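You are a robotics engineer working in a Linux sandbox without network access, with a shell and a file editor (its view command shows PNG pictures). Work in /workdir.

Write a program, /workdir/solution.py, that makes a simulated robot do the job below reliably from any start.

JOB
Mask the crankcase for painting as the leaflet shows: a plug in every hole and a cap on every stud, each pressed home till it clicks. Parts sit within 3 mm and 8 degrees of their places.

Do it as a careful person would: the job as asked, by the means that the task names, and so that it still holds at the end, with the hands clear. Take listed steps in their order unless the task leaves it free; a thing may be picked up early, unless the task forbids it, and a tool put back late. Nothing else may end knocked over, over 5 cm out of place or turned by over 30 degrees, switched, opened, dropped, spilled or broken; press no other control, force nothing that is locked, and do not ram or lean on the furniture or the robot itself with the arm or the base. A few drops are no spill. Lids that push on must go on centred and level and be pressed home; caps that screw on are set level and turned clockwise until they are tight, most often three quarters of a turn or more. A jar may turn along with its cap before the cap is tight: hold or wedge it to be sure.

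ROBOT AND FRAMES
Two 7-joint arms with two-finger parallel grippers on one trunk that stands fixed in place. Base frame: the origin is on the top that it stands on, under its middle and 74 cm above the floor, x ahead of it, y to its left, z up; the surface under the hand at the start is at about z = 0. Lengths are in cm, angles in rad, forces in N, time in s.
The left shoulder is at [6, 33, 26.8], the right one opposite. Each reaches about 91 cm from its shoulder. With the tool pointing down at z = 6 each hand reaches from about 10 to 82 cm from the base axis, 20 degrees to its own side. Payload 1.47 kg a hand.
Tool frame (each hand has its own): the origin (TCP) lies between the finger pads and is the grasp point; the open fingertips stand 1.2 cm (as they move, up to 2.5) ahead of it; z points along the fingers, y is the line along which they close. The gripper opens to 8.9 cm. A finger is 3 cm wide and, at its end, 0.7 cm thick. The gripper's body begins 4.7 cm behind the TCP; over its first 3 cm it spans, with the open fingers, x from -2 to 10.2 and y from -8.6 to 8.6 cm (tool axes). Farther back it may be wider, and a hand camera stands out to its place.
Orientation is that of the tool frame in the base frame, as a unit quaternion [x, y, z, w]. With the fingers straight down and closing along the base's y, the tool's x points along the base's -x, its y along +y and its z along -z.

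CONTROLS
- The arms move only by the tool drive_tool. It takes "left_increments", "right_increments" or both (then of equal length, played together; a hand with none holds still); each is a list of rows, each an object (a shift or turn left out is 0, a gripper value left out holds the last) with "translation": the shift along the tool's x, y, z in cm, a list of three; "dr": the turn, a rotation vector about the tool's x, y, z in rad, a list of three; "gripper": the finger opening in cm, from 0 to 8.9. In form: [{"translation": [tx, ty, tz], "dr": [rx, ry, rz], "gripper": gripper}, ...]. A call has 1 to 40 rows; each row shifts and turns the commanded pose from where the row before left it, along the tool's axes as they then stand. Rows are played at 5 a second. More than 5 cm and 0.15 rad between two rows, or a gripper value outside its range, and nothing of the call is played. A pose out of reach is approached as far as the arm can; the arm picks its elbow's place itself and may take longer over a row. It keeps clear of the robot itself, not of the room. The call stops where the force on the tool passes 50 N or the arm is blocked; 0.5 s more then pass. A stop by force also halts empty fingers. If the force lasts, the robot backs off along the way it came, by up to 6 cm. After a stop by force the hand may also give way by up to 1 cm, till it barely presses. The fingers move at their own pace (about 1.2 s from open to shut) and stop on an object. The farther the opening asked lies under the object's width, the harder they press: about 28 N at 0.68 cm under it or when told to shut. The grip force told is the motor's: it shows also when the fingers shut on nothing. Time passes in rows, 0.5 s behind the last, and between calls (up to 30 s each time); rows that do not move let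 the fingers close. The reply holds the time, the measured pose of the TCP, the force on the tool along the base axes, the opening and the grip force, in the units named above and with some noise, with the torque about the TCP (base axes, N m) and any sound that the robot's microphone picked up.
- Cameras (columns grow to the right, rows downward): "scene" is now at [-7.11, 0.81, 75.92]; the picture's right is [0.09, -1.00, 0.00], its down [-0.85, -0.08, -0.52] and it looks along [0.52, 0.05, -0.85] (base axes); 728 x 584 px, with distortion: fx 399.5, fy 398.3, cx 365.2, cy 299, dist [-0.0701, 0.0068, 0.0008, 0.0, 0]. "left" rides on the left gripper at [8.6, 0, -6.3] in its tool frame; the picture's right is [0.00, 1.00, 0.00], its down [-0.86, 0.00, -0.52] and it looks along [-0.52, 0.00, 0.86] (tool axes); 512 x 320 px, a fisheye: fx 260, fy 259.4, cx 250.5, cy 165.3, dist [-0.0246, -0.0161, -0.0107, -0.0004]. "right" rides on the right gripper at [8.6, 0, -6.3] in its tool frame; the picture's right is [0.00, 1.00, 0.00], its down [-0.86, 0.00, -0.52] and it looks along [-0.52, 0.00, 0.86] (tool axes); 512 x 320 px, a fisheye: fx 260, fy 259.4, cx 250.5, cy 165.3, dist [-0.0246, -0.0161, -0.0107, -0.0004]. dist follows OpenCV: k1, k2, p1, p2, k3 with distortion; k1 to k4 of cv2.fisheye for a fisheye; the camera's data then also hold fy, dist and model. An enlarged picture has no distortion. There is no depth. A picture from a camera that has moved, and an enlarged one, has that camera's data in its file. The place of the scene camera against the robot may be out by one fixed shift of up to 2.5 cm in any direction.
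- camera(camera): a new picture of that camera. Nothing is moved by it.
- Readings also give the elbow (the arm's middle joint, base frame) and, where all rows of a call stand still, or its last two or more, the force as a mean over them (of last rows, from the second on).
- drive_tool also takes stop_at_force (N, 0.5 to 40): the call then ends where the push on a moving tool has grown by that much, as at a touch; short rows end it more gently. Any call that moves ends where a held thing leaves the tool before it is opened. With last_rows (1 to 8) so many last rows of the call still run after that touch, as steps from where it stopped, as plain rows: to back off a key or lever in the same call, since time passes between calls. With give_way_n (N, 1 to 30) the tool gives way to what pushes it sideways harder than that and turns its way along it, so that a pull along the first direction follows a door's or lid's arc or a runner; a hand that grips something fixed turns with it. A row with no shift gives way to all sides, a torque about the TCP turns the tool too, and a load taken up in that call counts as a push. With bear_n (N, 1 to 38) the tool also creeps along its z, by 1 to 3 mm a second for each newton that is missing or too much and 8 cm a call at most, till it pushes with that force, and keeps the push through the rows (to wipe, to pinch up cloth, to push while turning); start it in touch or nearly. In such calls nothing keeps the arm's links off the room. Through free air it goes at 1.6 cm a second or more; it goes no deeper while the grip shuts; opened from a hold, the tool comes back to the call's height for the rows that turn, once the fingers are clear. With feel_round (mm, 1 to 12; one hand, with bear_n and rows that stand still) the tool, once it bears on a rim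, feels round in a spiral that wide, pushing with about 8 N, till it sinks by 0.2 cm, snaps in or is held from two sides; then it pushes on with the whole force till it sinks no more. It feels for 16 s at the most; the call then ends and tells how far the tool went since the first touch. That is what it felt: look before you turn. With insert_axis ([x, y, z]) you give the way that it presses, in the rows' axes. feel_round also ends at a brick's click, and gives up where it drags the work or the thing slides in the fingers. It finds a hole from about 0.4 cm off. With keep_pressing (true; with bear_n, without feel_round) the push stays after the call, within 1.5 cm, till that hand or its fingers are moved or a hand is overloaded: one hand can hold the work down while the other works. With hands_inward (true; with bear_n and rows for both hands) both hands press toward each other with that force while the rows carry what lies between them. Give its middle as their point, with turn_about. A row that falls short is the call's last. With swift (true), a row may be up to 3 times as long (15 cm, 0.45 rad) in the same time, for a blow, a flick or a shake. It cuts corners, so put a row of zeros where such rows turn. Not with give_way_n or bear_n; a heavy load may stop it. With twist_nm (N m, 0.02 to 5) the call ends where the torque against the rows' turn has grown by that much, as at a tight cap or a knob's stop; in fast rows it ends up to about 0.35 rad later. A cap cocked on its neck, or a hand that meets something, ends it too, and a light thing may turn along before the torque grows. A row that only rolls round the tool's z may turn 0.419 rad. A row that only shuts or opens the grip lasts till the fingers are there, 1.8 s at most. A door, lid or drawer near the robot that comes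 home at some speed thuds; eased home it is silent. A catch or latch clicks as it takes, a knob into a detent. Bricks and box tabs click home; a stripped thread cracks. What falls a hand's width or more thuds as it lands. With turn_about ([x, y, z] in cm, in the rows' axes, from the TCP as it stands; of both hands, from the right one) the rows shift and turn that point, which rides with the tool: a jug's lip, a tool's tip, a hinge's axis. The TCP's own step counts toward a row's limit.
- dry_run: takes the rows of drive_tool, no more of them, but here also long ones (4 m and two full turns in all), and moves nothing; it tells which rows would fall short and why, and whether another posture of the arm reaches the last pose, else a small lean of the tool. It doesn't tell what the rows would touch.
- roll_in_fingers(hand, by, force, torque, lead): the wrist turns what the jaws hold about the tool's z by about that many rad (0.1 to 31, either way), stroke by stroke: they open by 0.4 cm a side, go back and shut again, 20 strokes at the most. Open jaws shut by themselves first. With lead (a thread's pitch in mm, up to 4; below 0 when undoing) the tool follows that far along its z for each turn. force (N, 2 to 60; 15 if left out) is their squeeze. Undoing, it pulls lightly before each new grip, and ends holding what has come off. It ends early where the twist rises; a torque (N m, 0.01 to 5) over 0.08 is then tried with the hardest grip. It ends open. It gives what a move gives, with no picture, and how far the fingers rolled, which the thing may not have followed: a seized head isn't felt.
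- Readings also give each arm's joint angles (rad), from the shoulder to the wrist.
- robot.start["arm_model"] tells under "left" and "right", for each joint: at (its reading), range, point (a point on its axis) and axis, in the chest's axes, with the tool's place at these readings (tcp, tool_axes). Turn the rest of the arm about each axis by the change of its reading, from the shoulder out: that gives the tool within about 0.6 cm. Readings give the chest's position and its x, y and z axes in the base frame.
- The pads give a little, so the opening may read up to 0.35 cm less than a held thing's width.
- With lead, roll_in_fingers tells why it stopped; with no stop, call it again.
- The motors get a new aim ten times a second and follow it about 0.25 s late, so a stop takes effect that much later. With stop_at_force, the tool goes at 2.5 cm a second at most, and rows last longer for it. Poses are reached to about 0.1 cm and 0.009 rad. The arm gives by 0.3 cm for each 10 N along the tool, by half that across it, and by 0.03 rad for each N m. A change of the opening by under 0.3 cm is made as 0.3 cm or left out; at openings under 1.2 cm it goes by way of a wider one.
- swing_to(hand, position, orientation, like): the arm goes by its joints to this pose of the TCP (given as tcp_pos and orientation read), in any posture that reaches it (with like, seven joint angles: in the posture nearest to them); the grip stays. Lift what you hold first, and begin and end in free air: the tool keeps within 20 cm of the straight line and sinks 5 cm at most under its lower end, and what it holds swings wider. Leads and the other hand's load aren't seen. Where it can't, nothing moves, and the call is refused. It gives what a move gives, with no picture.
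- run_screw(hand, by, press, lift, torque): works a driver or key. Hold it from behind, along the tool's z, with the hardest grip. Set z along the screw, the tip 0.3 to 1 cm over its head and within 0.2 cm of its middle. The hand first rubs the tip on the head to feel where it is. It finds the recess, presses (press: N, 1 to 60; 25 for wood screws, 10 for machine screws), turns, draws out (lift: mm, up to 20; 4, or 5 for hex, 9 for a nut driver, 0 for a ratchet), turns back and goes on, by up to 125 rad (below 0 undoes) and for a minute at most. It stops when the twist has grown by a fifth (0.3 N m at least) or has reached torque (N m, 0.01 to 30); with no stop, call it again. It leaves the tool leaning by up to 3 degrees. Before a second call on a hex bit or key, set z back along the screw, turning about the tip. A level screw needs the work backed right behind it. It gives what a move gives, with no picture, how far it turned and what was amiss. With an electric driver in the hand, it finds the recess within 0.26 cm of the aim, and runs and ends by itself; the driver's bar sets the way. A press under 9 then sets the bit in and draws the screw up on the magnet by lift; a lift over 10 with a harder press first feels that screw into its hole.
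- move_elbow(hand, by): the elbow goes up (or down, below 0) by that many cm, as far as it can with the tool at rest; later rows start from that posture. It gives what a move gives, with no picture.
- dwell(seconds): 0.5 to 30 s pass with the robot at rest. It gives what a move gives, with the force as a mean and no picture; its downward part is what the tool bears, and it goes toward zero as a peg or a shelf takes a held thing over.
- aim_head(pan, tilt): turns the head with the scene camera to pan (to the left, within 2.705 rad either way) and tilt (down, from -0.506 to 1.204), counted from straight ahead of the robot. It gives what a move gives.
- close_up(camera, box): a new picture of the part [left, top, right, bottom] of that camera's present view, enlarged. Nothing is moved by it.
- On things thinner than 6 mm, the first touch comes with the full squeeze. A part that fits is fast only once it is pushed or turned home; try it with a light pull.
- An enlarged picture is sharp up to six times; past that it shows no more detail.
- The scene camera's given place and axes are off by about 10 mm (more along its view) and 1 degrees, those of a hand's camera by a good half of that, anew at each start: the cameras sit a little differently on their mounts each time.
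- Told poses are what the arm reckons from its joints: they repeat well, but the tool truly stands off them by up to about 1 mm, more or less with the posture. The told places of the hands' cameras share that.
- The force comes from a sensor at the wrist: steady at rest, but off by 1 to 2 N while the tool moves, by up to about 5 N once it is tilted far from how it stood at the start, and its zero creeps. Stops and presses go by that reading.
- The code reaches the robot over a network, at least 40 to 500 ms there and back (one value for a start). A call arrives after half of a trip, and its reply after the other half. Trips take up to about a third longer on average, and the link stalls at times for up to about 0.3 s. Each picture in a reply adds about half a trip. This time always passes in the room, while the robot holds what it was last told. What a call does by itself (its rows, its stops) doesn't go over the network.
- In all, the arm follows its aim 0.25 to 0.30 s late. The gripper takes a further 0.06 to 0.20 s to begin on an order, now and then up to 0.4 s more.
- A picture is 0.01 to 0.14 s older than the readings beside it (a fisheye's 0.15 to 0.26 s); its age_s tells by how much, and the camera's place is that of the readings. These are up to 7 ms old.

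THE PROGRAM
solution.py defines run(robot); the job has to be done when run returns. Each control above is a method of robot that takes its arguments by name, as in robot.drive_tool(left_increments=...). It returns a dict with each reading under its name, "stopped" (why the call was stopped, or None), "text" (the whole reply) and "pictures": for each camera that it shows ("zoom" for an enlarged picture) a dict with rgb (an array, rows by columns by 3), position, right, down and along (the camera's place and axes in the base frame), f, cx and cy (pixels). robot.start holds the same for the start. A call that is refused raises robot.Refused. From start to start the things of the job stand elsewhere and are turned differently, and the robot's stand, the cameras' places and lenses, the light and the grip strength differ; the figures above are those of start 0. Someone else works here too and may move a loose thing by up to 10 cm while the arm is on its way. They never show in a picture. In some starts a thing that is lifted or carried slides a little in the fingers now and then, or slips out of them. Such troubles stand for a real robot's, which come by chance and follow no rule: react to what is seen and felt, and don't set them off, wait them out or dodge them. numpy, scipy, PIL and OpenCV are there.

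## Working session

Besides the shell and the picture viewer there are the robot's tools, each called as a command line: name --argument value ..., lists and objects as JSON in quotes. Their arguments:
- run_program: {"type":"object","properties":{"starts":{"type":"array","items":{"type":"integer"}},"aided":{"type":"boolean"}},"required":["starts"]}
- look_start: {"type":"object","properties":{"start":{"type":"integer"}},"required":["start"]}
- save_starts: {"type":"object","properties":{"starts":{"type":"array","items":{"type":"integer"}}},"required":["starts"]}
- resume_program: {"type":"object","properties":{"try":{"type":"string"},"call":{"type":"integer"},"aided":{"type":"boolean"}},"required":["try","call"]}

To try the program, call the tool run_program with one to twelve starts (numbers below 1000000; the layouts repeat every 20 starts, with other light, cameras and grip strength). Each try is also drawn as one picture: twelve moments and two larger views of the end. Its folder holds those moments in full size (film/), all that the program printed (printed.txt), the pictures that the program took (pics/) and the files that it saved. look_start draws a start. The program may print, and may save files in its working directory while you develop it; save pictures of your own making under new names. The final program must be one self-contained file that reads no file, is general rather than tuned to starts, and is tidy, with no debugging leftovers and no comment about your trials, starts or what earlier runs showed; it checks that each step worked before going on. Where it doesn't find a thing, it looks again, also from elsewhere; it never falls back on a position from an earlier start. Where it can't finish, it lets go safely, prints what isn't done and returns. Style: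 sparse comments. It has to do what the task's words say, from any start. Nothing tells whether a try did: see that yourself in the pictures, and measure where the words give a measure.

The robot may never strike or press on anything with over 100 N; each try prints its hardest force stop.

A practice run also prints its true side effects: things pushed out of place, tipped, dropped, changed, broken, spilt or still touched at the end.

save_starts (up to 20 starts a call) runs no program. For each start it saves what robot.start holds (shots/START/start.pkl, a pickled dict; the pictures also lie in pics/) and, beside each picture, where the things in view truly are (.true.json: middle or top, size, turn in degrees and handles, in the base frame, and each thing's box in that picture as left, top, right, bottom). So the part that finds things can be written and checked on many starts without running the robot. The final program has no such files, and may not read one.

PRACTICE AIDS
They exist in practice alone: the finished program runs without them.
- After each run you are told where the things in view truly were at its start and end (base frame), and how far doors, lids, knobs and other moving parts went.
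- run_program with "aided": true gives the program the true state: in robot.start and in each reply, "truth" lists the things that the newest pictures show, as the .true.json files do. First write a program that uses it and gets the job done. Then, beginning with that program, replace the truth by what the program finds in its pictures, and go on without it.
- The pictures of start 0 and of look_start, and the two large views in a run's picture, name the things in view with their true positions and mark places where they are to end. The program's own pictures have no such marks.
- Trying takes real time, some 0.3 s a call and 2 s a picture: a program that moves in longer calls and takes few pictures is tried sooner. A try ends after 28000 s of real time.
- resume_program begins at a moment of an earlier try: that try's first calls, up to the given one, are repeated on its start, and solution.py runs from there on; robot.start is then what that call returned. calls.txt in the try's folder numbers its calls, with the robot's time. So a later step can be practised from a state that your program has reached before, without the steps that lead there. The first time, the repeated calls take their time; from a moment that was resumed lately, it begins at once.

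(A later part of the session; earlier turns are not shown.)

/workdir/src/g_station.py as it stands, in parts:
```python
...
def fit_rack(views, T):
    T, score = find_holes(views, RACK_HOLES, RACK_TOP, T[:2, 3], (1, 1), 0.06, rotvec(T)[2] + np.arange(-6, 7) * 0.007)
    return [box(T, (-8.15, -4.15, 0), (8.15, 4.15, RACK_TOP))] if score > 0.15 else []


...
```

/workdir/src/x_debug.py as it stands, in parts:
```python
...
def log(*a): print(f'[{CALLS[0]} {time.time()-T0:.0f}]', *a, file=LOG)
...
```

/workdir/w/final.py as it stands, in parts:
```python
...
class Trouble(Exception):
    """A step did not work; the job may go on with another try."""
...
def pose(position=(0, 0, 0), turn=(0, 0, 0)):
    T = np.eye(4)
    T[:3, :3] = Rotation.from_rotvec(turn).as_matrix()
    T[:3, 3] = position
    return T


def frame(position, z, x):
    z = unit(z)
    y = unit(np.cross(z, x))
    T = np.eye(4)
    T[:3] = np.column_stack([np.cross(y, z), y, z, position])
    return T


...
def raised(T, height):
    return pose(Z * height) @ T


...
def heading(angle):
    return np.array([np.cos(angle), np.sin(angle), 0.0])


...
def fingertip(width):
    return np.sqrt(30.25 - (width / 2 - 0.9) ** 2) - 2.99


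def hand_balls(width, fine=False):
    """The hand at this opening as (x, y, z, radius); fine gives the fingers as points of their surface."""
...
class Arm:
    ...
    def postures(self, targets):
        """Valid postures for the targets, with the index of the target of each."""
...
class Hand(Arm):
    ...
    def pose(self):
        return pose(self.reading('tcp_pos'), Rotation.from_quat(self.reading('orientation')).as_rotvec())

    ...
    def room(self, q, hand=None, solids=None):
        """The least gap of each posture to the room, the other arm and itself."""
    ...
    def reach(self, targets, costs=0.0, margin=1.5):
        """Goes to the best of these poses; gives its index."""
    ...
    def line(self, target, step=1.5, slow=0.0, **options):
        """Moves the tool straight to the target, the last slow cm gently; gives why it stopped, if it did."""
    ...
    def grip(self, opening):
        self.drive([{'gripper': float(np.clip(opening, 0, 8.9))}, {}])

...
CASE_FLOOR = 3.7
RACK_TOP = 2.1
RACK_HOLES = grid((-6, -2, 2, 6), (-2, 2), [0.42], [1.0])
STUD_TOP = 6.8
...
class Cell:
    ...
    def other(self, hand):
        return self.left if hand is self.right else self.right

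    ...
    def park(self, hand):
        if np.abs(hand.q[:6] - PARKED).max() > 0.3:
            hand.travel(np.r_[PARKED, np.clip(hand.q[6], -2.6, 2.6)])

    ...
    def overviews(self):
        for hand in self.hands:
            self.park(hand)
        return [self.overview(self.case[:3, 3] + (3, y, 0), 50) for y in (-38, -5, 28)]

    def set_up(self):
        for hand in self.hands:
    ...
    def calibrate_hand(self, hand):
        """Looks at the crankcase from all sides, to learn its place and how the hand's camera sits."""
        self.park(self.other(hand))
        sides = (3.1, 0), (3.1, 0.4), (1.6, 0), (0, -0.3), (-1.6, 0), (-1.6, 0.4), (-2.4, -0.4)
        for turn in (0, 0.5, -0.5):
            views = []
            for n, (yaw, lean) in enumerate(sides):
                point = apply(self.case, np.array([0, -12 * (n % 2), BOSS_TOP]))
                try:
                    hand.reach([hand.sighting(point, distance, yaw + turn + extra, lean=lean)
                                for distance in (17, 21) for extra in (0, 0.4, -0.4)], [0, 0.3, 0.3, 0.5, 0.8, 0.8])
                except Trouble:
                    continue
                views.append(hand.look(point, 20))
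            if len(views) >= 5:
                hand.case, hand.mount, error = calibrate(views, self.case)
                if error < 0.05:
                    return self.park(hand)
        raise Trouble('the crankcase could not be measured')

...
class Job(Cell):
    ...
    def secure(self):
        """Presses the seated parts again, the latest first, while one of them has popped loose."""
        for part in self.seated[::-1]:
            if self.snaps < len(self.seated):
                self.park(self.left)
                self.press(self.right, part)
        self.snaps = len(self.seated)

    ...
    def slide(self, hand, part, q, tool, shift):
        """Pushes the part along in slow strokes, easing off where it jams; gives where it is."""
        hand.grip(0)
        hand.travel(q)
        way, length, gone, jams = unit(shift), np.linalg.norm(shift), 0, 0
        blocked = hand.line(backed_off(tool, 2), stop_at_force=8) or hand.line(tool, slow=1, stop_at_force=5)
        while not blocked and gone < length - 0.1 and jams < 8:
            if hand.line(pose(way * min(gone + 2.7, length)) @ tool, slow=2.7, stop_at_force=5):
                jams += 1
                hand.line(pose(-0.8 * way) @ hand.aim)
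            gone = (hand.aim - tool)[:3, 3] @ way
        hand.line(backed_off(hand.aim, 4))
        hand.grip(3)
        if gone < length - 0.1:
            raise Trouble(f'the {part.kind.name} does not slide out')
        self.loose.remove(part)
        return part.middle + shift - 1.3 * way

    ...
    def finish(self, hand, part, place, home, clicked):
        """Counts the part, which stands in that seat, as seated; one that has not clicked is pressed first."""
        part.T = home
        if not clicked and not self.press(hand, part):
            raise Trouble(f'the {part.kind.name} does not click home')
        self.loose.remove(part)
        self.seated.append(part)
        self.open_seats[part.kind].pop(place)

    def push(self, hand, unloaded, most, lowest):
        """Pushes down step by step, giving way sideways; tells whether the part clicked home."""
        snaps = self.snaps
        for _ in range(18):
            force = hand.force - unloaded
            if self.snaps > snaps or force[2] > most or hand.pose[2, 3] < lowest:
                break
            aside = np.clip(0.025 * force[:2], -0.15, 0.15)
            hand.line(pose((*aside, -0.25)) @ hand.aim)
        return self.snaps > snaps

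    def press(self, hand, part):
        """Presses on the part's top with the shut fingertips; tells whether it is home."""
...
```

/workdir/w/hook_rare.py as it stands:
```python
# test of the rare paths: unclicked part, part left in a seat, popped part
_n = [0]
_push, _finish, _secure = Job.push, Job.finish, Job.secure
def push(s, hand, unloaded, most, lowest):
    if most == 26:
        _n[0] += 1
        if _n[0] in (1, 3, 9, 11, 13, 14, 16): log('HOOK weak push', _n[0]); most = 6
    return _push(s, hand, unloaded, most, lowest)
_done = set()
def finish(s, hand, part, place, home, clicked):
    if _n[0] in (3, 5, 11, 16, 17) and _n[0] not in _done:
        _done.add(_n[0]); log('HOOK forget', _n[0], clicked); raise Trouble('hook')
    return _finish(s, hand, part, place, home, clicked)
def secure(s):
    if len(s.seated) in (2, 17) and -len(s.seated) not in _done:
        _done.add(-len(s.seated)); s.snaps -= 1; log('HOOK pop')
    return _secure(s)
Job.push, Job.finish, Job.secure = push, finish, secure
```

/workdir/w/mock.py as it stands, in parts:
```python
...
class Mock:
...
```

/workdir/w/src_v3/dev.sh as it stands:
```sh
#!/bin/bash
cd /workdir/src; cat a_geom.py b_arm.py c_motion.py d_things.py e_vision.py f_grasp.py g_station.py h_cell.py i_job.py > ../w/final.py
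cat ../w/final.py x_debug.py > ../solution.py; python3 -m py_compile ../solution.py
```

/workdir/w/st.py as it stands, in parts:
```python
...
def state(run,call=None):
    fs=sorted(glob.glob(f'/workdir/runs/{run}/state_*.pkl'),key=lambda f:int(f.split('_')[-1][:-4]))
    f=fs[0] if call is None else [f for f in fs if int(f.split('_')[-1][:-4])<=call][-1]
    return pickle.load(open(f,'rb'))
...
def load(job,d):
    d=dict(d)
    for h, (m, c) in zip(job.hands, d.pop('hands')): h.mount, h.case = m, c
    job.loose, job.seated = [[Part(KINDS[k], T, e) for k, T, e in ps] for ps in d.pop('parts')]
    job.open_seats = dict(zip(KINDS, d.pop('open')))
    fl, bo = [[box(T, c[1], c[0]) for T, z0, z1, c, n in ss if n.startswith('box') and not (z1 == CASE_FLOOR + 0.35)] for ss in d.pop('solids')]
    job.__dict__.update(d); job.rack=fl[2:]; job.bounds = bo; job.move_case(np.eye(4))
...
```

View /workdir/w/m.png

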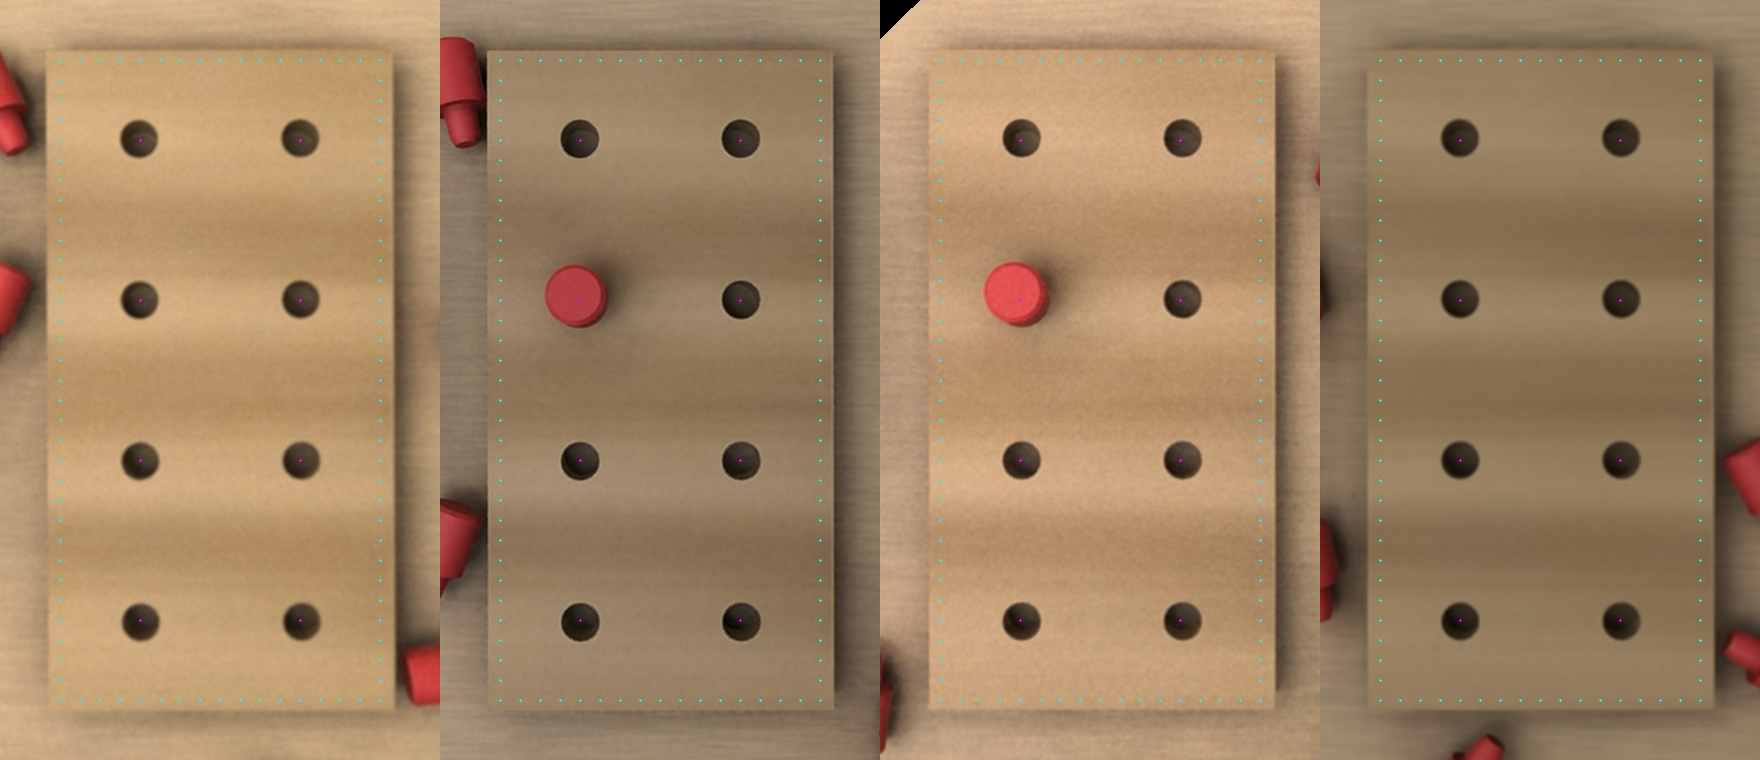

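```bash
cd /workdir; grep -B15 "did not get" runs/022_start26/log.txt | grep "cost\|inspect" | cut -c1-220; cd src; python3 - <<'E'
def sub(f,a,b):
    s=open(f).read(); assert s.count(a)==1,(f,a,s.count(a)); open(f,'w').write(s.replace(a,b))
sub('d_things.py',"RACK_TOP = 2.1","RACK_TOP = 2.2")
sub('d_things.py',"[0.42], [1.0])","[0.46], [1.0])")
sub('g_station.py',"(-8.15, -4.15, 0), (8.15, 4.15, RACK_TOP)","(-8.25, -4.35, 0), (8.25, 4.35, RACK_TOP)")
sub('i_job.py',"""            if self.snaps < len(self.seated):
                self.park(self.left)
                self.press(self.right, part)
""","""            for hand in self.hands:
                with suppress(Trouble):
                    if self.snaps >= len(self.seated) or self.press(hand, part):
                        break
""")
sub('i_job.py',"""        part.T = home
        if not clicked and not self.press(hand, part):
            raise Trouble(f'the {part.kind.name} does not click home')
""","""        part.T, snaps = home, self.snaps + (not clicked)
        if not clicked and not self.press(hand, part):
            raise Trouble(f'the {part.kind.name} does not click home')
        self.snaps = snaps
""")
sub('i_job.py',"""            hand.line(pose((*aside, -0.25)) @ hand.aim)
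""","""            if hand.line(pose((*aside, -0.25)) @ hand.aim):
                break
""")
sub('i_job.py',"""        hand.grip(0)
        poses = [frame(part.T[:3, 3] + Z * (fingertip(0) + 3), -Z, heading(yaw)) for yaw in np.arange(12) * np.pi / 6]
        above = poses[hand.reach(poses)]
        hand.line(above)
        snaps, unloaded, level = self.snaps, hand.force, above[2, 3] - 3
        touched = hand.line(raised(above, -3.3), slow=1, stop_at_force=5)
        home = self.snaps > snaps or touched and self.push(hand, unloaded, 36, level - 0.5)
        home = home or (hand.force - unloaded)[2] > 32 and abs(hand.pose[2, 3] - level) < 0.25
""","""        self.park(self.other(hand))
        hand.grip(0)
        poses = [frame(part.T[:3, 3] + Z * (fingertip(0) + 4), -Z, heading(yaw)) for yaw in np.arange(12) * np.pi / 6]
        above = poses[hand.reach(poses)]
        hand.line(above)
        snaps, unloaded, level = self.snaps, hand.force, above[2, 3] - 4
        touched = hand.line(raised(above, -4.3), slow=1.5, stop_at_force=5)
        home = self.snaps > snaps or touched and self.push(hand, unloaded, 28, level - 0.5)
        home = home or (hand.force - unloaded)[2] > 27 and abs(hand.pose[2, 3] - level) < 0.25
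""")
E
./dev.sh; cd ../w; cat > t35.py <<'E'
from st import *
from mock import Mock
import final
for run,call in (('022_start3',3122),):
    j=Job(Mock(3)); load(j,state(run,call)); 
    for part in j.seated:
        out=[]
        for hand in j.hands:
            for up in (3,4):
                poses=np.array([frame(part.T[:3, 3] + Z * (fingertip(0) + up), -Z, heading(yaw)) for yaw in np.arange(12) * np.pi / 6])
                q,i=hand.postures(poses); out.append((len(q),round(float(hand.room(q,hand_balls(0)).max()),2)))
        print(part.kind.name,part.middle,out)
E
python3 t35.py; grep -n -B3 "press TROUBLE" ../runs/022_start3/log.txt | cut -c1-150 | head -24
```

```text
[395 269] inspect left [41.62 25.96  2.1 ] 0.9s small plug [41.87 26.08  1.9 ] tilt 90 az 30 e 0.015 
      cost 5.07 ang 0 G [-1.2  -1.25  2.2 ] w 2.5/3.0 tool [41.58 26.58  4.34] z [-0.13  0.23 -0.96] q [ 0.02  0.02  0.25  2.44 -0.25  0.89  2.54] 
      cost 2.49 ang 0 G [-1.2  -1.25  2.2 ] w 2.5/3.7 tool [25.65 -1.17  4.33] z [ 0.22  0.13 -0.97] q [ 0.9   0.02  0.25  2.47 -0.41  0.72  1.99]
[688 486] inspect left [41.62 25.97  2.1 ] 1.5s small plug [41.87 26.13  1.9 ] tilt 90 az 30 e 0.019 
      cost 5.61 ang 0 G [-1.2  -1.25  2.2 ] w 2.5/3.3 tool [41.58 26.63  4.34] z [-0.13  0.23 -0.96] q [ 0.02  0.02  0.25  2.44 -0.24  0.89  2.54] 
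      cost 3.17 ang 0 G [-1.2  -1.25  2.2 ] w 2.5/3.7 tool [25.65 -1.17  4.33] z [ 0.22  0.13 -0.97] q [ 0.9   0.02  0.25  2.47 -0.41  0.72  1.99]
small plug [ 36.92 -12.94   5.15] [(58, 2.61), (59, 3.0), (55, -6.1), (56, -6.28)]
small plug [ 31.02 -12.95   5.15] [(65, 2.61), (63, 3.0), (56, -4.67), (56, -5.32)]
small plug [30.1  11.71  5.15] [(56, 2.61), (56, 3.0), (65, 2.61), (64, 3.0)]
small plug [26.23  5.11  5.15] [(55, 2.61), (55, 3.0), (56, 1.87), (58, 1.66)]
small plug [37.8  11.72  5.15] [(55, 1.42), (55, 2.09), (59, 0.65), (57, 0.51)]
small plug [41.63  5.15  5.15] [(58, 2.29), (58, 2.81), (57, -4.56), (56, -4.95)]
small plug [40.45 -7.06  5.15] [(56, 2.61), (57, 3.0), (56, -7.62), (56, -8.05)]
small plug [27.47 -7.16  5.15] [(61, 2.61), (62, 3.0), (56, -5.36), (55, -5.98)]
medium plug [30.15 -3.48  5.3 ] [(60, 2.61), (59, 3.0), (56, -6.31), (56, -7.03)]
medium plug [36.56 -8.86  5.3 ] [(61, 2.61), (61, 3.0), (55, -7.01), (56, -7.15)]
large plug [31.77 -8.76  5.3 ] [(59, 2.61), (62, 3.0), (55, -5.07), (55, -5.6)]
large plug [36.16 -3.55  5.3 ] [(62, 2.61), (63, 3.0), (57, -6.61), (58, -7.06)]
wide plug [33.96  5.05  5.3 ] [(57, 1.52), (57, 2.26), (60, -2.43), (61, -2.63)]
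stud cap [37.61  2.5   6.05] [(58, 2.61), (59, 3.0), (60, -6.68), (61, -6.95)]
stud cap [30.31  2.49  6.05] [(57, 2.61), (58, 3.0), (60, -1.75), (59, -1.89)]
stud cap [30.3   7.59  6.05] [(55, 2.61), (56, 3.0), (61, 1.83), (63, 1.54)]
1182-[1340 858] PRESSED True
1183-[1340 858] PRESS small plug [36.42 10.28  5.15] tilt 0 az 0 e 0.006
1184-[1341 858]   drive r 2 {} [40.2   3.68 11.79] F [-0.1  0.6  0.2] w 0.0 23.2  
1185:[1341 858] press TROUBLE out of reach
--
1360-[1500 944] PRESSED True
1361-[1500 944] PRESS small plug [36.54 10.42  5.15] tilt 0 az 0 e 0.006
1362-[1501 945]   drive r 2 {} [40.36  3.84 11.8 ] F [-0.2  0.4  0.1] w 0.0 23.0  
1363:[1501 945] press TROUBLE out of reach
--
1537-[1659 1035] PRESSED True
1538-[1659 1035] PRESS small plug [36.66 10.53  5.15] tilt 0 az 0 e 0.006
1539-[1660 1036]   drive r 2 {} [40.5   3.89 11.82] F [-0.1  0.5  0.6] w 0.0 23.1  
1540:[1660 1036] press TROUBLE out of reach
--
1715-[1819 1122] PRESSED True
1716-[1819 1122] PRESS small plug [36.78 10.67  5.15] tilt 0 az 0 e 0.006
1717-[1820 1123]   drive r 2 {} [40.54  4.12 11.81] F [0.1 0.4 0.3] w 0.0 22.4  
1718:[1820 1123] press TROUBLE out of reach
--
1891-[1977 1205] PRESSED True
1892-[1977 1205] PRESS small plug [36.91 10.79  5.15] tilt 0 az 0 e 0.006
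1893-[1978 1205]   drive r 2 {} [40.68  4.28 11.81] F [0.2 0.2 0.5] w 0.0 22.7  
1894:[1978 1205] press TROUBLE out of reach
```

```bash
cd /workdir; cp w/hook_rare.py hook.py
```

```text
(no output)
```

run_program --starts '[21,26,3]'

```text
start 21: the program ran to its end; ended at 1852 s after 1348 calls; force stops 0; side effects: none; picture: runs/023_start21/film.png
truly, at the start (base frame, cm): small plug middle [31.8, 28.6, 1.9], turned 36.0 degrees; small plug middle [27.1, 9.9, 1.9], turned 24.0 degrees; small plug middle [41.3, 21.4, 1.9], turned 96.0 degrees; small plug middle [32.3, 9.7, 1.9], turned -24.0 degrees; small plug middle [32.8, 22.5, 1.9], turned 85.0 degrees; small plug middle [43.4, -19.4, 1.9], turned 3.0 degrees; small plug middle [45.2, 17.0, 1.9], turned -150.0 degrees; small plug middle [45.6, 10.9, 1.9], turned -166.0 degrees; medium plug middle [27.7, 26.1, 2.6], turned -45.0 degrees; medium plug middle [42.3, 26.1, 2.6], turned -132.0 degrees; large plug middle [28.5, -27.5, 2.6], turned -90.0 degrees; large plug middle [39.3, -32.1, 2.6], turned -61.0 degrees; wide plug middle [44.1, -38.8, 2.6], turned 177.0 degrees; stud cap middle [34.2, -28.2, 2.0], turned -161.0 degrees; stud cap middle [35.5, -46.0, 0.8], turned -70.0 degrees; stud cap middle [42.6, -25.2, 2.0], turned 158.0 degrees
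truly, at the end (base frame, cm): small plug middle [39.2, -13.4, 5.2], turned -56.0 degrees; small plug middle [40.4, -1.2, 5.2], turned 48.0 degrees; small plug middle [29.8, -19.2, 5.2], turned 65.0 degrees; small plug middle [28.9, 5.5, 5.2], turned 77.0 degrees; small plug middle [26.2, -13.4, 5.2], turned -24.0 degrees; small plug middle [36.6, 5.5, 5.2], turned 162.0 degrees; small plug middle [35.7, -19.2, 5.2], turned -20.0 degrees; small plug middle [25.0, -1.2, 5.2], turned 86.0 degrees; medium plug middle [35.3, -15.2, 5.3], turned -45.0 degrees; medium plug middle [28.9, -9.8, 5.3], turned 171.0 degrees; large plug middle [30.5, -15.0, 5.3], turned -75.0 degrees; large plug middle [34.9, -9.8, 5.3], turned 0.0 degrees; wide plug middle [32.7, -1.2, 5.3], turned -127.0 degrees; stud cap middle [36.3, 1.4, 6.1], turned 121.0 degrees; stud cap middle [36.3, -3.7, 6.1], turned -64.0 degrees; stud cap middle [29.1, 1.4, 6.1], turned 163.0 degrees
Trying again: hook
Trying again: hook
Trying again: hook
Trying again: hook
Trying again: hook
Every plug and cap is home.

start 26: the program ran to its end; ended at 2221 s after 1365 calls; force stops 0; side effects: none; picture: runs/023_start26/film.png
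truly, at the start (base frame, cm): small plug middle [53.2, 31.5, 1.2], turned 0.0 degrees; small plug middle [43.8, 14.7, 1.9], turned 68.0 degrees; small plug middle [37.8, 33.1, 1.9], turned -130.0 degrees; small plug middle [49.1, 18.7, 1.9], turned -160.0 degrees; small plug middle [41.8, 26.3, 1.9], turned -10.0 degrees; small plug middle [49.9, 9.6, 1.9], turned -10.0 degrees; small plug middle [46.1, 26.3, 1.9], turned -102.0 degrees; small plug middle [36.4, 14.1, 1.9], turned -119.0 degrees; medium plug middle [35.1, 28.5, 2.6], turned 18.0 degrees; medium plug middle [31.7, 36.3, 1.1], turned -176.0 degrees; large plug middle [35.3, -20.7, 2.6], turned -179.0 degrees; large plug middle [40.6, -35.1, 2.6], turned 107.0 degrees; wide plug middle [42.1, -42.8, 1.4], turned 14.0 degrees; stud cap middle [48.7, -19.4, 2.0], turned -178.0 degrees; stud cap middle [49.0, -26.0, 2.0], turned 170.0 degrees; stud cap middle [49.3, -11.1, 2.0], turned -178.0 degrees
truly, at the end (base frame, cm): small plug middle [44.3, -8.4, 5.2], turned -54.0 degrees; small plug middle [30.1, 3.8, 5.2], turned 64.0 degrees; small plug middle [31.3, -8.4, 5.2], turned -82.0 degrees; small plug middle [34.0, 10.5, 5.2], turned 101.0 degrees; small plug middle [34.9, -14.1, 5.2], turned -26.0 degrees; small plug middle [40.8, -14.1, 5.2], turned -20.0 degrees; small plug middle [45.5, 3.8, 5.2], turned -89.0 degrees; small plug middle [41.7, 10.5, 5.2], turned 40.0 degrees; medium plug middle [34.0, -4.8, 5.3], turned -29.0 degrees; medium plug middle [40.4, -10.2, 5.3], turned 177.0 degrees; large plug middle [35.6, -10.0, 5.3], turned -164.0 degrees; large plug middle [40.0, -4.8, 5.3], turned 152.0 degrees; wide plug middle [37.8, 3.8, 5.3], turned 74.0 degrees; stud cap middle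 [41.4, 6.4, 6.1], turned -42.0 degrees; stud cap middle [34.2, 1.3, 6.1], turned 147.0 degrees; stud cap middle [34.2, 6.4, 6.1], turned -180.0 degrees
Trying again: it is not where it seemed to be
Trying again: hook
Trying again: hook
Trying again: hook
Trying again: hook
Trying again: hook
Every plug and cap is home.

start 3: the program ran to its end; ended at 1759 s after 1280 calls; force stops 0; side effects: none; picture: runs/023_start3/film.png
truly, at the start (base frame, cm): small plug middle [26.9, 32.6, 1.9], turned -15.0 degrees; small plug middle [38.4, 15.0, 1.9], turned -38.0 degrees; small plug middle [47.2, 29.3, 1.9], turned 148.0 degrees; small plug middle [32.0, 18.5, 2.6], turned -90.0 degrees; small plug middle [42.8, 26.8, 1.9], turned -79.0 degrees; small plug middle [26.8, 15.4, 1.9], turned -53.0 degrees; small plug middle [39.0, 29.6, 1.9], turned 25.0 degrees; small plug middle [45.5, -8.5, 1.9], turned -75.0 degrees; medium plug middle [30.6, 30.4, 2.6], turned -70.0 degrees; medium plug middle [45.0, 33.3, 2.6], turned -121.0 degrees; large plug middle [30.8, -19.3, 2.6], turned -146.0 degrees; large plug middle [41.0, -26.3, 2.6], turned -85.0 degrees; wide plug middle [31.1, -39.7, 2.0], turned -15.0 degrees; stud cap middle [45.6, -12.2, 2.0], turned -142.0 degrees; stud cap middle [38.2, -31.1, 2.0], turned 39.0 degrees; stud cap middle [46.8, -3.7, 2.0], turned -132.0 degrees
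truly, at the end (base frame, cm): small plug middle [26.2, -8.4, 5.2], turned -24.0 degrees; small plug middle [28.9, 10.4, 5.2], turned 6.0 degrees; small plug middle [39.2, -8.4, 5.2], turned 79.0 degrees; small plug middle [25.0, 3.8, 5.2], turned -120.0 degrees; small plug middle [36.6, 10.4, 5.2], turned 154.0 degrees; small plug middle [29.8, -14.2, 5.2], turned -1.0 degrees; small plug middle [40.4, 3.8, 5.2], turned 93.0 degrees; small plug middle [35.7, -14.2, 5.2], turned -41.0 degrees; medium plug middle [28.9, -4.8, 5.3], turned -130.0 degrees; medium plug middle [35.3, -10.2, 5.3], turned 179.0 degrees; large plug middle [30.5, -10.0, 5.3], turned -130.0 degrees; large plug middle [34.9, -4.8, 5.3], turned -54.0 degrees; wide plug middle [32.7, 3.8, 5.3], turned 75.0 degrees; stud cap middle [36.3, 6.3, 6.1], turned -30.0 degrees; stud cap middle [29.1, 1.2, 6.1], turned 124.0 degrees; stud cap middle [29.1, 6.3, 6.1], turned 74.0 degrees
Trying again: hook
Trying again: hook
Trying again: hook
Trying again: hook
Every plug and cap is home.
```

```bash
cd /workdir; rm -f hook.py resume.txt; for s in 21 26 3; do echo $s $(grep -c "heard: snap" runs/023_start$s/log.txt) $(grep -c "pop'" runs/023_start$s/log.txt) $(grep -c "PRESSED True" runs/023_start$s/log.txt) $(grep -c "PRESSED False" runs/023_start$s/log.txt); done; grep -B14 -A8 "inspect TROUBLE" runs/023_start26/log.txt | cut -c1-250
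cat > w/sum.sh <<'E'
#!/bin/bash
for d in /workdir/runs/$1_start*; do echo "$(basename $d) snaps $(grep -c 'heard: snap' $d/log.txt) pops $(grep -c "pop'" $d/log.txt) press $(grep -c PRESSED $d/log.txt) feel $(grep -c feel_round $d/log.txt) rough $(grep -c 'plan ROUGH' $d/log.txt) slide $(grep -c 'slide plan' $d/log.txt) missing $(grep -c MISSING $d/log.txt)"; grep "fill_one TROUBLE" $d/log.txt | cut -c1-110; done
E
chmod +x w/sum.sh
```

```text
21 17 0 27 0
26 17 0 28 0
3 17 0 27 1
[234 171]   drive l 7 {'stop_at_force': 5} [43.8  14.71  4.21] F [-0.2  0.2  0.2] w 3.68 0.1  
[235 172]   drive l 2 {} [43.8  14.71  4.22] F [-0.3  0.3  0.2] w 2.4 27.7  
[236 173]   drive l 2 {'stop_at_force': 9} [43.76 14.7   6.17] F [-0.2  0.  -0.2] w 2.4 27.8  
[237 174]   drive l 2 {} [43.75 14.72  8.64] F [-0.3  0.  -0.1] w 2.4 28.0  
[239 176]   travel l [24.48 -1.71  8.52] 0.1s
[240 178]   drive l 3 {'stop_at_force': 4} [24.69 -1.82  5.13] F [-0.4  0.1 -0.1] w 2.4 28.1  
[241 179]   drive l 12 {'stop_at_force': 3} [24.62 -1.87  4.11] F [-0.3  0.1  0.6] w 2.4 28.0  
[242 180]   drive l 1 {} [24.65 -1.95  4.13] F [-0.1  0.2  0. ] w 2.4 28.0  
[243 181]   drive l 2 {} [24.64 -1.97  4.12] F [-0.1  0.  -0.2] w 3.72 0.0  
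[244 182]   drive l 2 {} [24.6  -1.94  6.22] F [ 0.   0.  -0.2] w 3.72 0.1  
[245 182]   drive l 2 {} [24.62 -1.91  8.7 ] F [ 0.2  0.  -0.6] w 3.72 0.1  
[248 183]   travel l [19.64 35.06 48.73] 0.0s
[250 185]   travel r [25.46 -1.56  9.8 ] 0.0s
[254 188]   travel r [27.79 -3.96 11.69] 0.0s
[256 189] inspect TROUBLE it is not where it seemed to be
[256 189] fill_one TROUBLE it is not where it seemed to be
[257 190]   drive r 2 {} [27.79 -3.96 11.68] F [-0.1  0.1  0. ] w 3.0 0.0  
[259 191]   travel r [ 19.71 -35.06  48.76] 0.0s
[262 193] FOLLOW 0.018 0.015 0.002 
[262 193] survey 0.5s st(48.8,-26.0) st(48.6,-19.5) wi(42.2,-42.9) st(35.9,-41.0) st(49.2,-11.3) sm(37.7,33.2) sm(46.2,26.4) sm(28.1,-8.9) sm(49.1,18.4) me(31.8,36.3) sm(41.5,25.9) la(40.8,-35.2) la(35.4,-20.8) sm(53.7,31.5) me(35.4,28.7)
[262 193] ==== fill small plug clock 422.0
[264 194]   travel r [ 35.94 -12.05  12.3 ] 0.0s
[267 196]   travel r [27.82 -8.93 10.16] 0.0s
```

```bash
cd /workdir; grep -B16 -A4 "PRESSED False" runs/023_start3/log.txt | cut -c1-200; awk 'length>125' w/final.py | wc -l; awk '{ if (length>m) m=length } END {print m, NR}' w/final.py
```

```text
[1233 817]   drive r 1 {} [ 29.61 -14.48  12.81] F [-0.1  0.5  0.3] w 0.0 22.7  
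[1234 819]   drive r 17 {'stop_at_force': 5} [ 29.58 -14.48   8.81] F [-0.3  0.   1.1] w 0.0 22.5 stopped in row 17 (right hand): the force on the tool changed by as much as 
[1235 820]   drive r 1 {} [ 29.6  -14.48   8.81] F [-1.9 -0.9  5.6] w 0.0 21.6  
[1236 820]   drive r 1 {} [ 29.6  -14.47   8.8 ] F [-2.9 -4.2 12.7] w 0.0 22.4  
[1237 821]   drive r 1 {} [ 29.6  -14.47   8.8 ] F [-4.8 -3.5 17. ] w 0.0 22.3  
[1238 821]   drive r 1 {} [ 29.61 -14.48   8.8 ] F [-5.7 -1.2 22.6] w 0.0 22.4  
[1239 822]   drive r 1 {} [ 29.6  -14.48   8.8 ] F [-2.5 -4.  25.4] w 0.0 21.8  
[1240 823]   drive r 1 {} [ 29.61 -14.46   8.79] F [-6.3 -2.8 29.6] w 0.0 21.6  
[1241 823]   drive r 4 {} [ 29.57 -14.39  12.84] F [0.3 0.2 0.1] w 0.0 22.7  
[1241 823] PRESSED True
[1241 823] PRESS small plug [28.62 10.21  5.15] tilt 0 az -178 e 0
[1242 824]   drive r 2 {} [ 29.57 -14.39  12.81] F [0.3 0.4 0.2] w 0.0 22.5  
[1244 825]   travel r [28.65 10.19 12.82] 0.0s
[1245 825]   drive r 1 {} [28.63 10.15 12.87] F [0.  0.3 0.7] w 0.0 22.5  
[1246 827]   drive r 17 {'stop_at_force': 5} [28.68 10.18  8.82] F [-0.8 -1.   4. ] w 0.0 22.3  
[1247 827]   drive r 3 {} [28.67 10.26 12.86] F [0.1 0.3 0.1] w 0.0 22.5  
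[1247 827] PRESSED False
[1247 827] PRESS small plug [28.62 10.21  5.15] tilt 0 az -178 e 0
[1250 829]   travel r [ 19.66 -35.03  48.66] 0.0s
[1251 829]   drive l 2 {} [19.75 35.03 48.61] F [-1.9 -0.4 -0.9] w 0.0 22.4  
[1253 830]   travel l [28.64 10.15 12.82] 0.0s
7
129 1567
```

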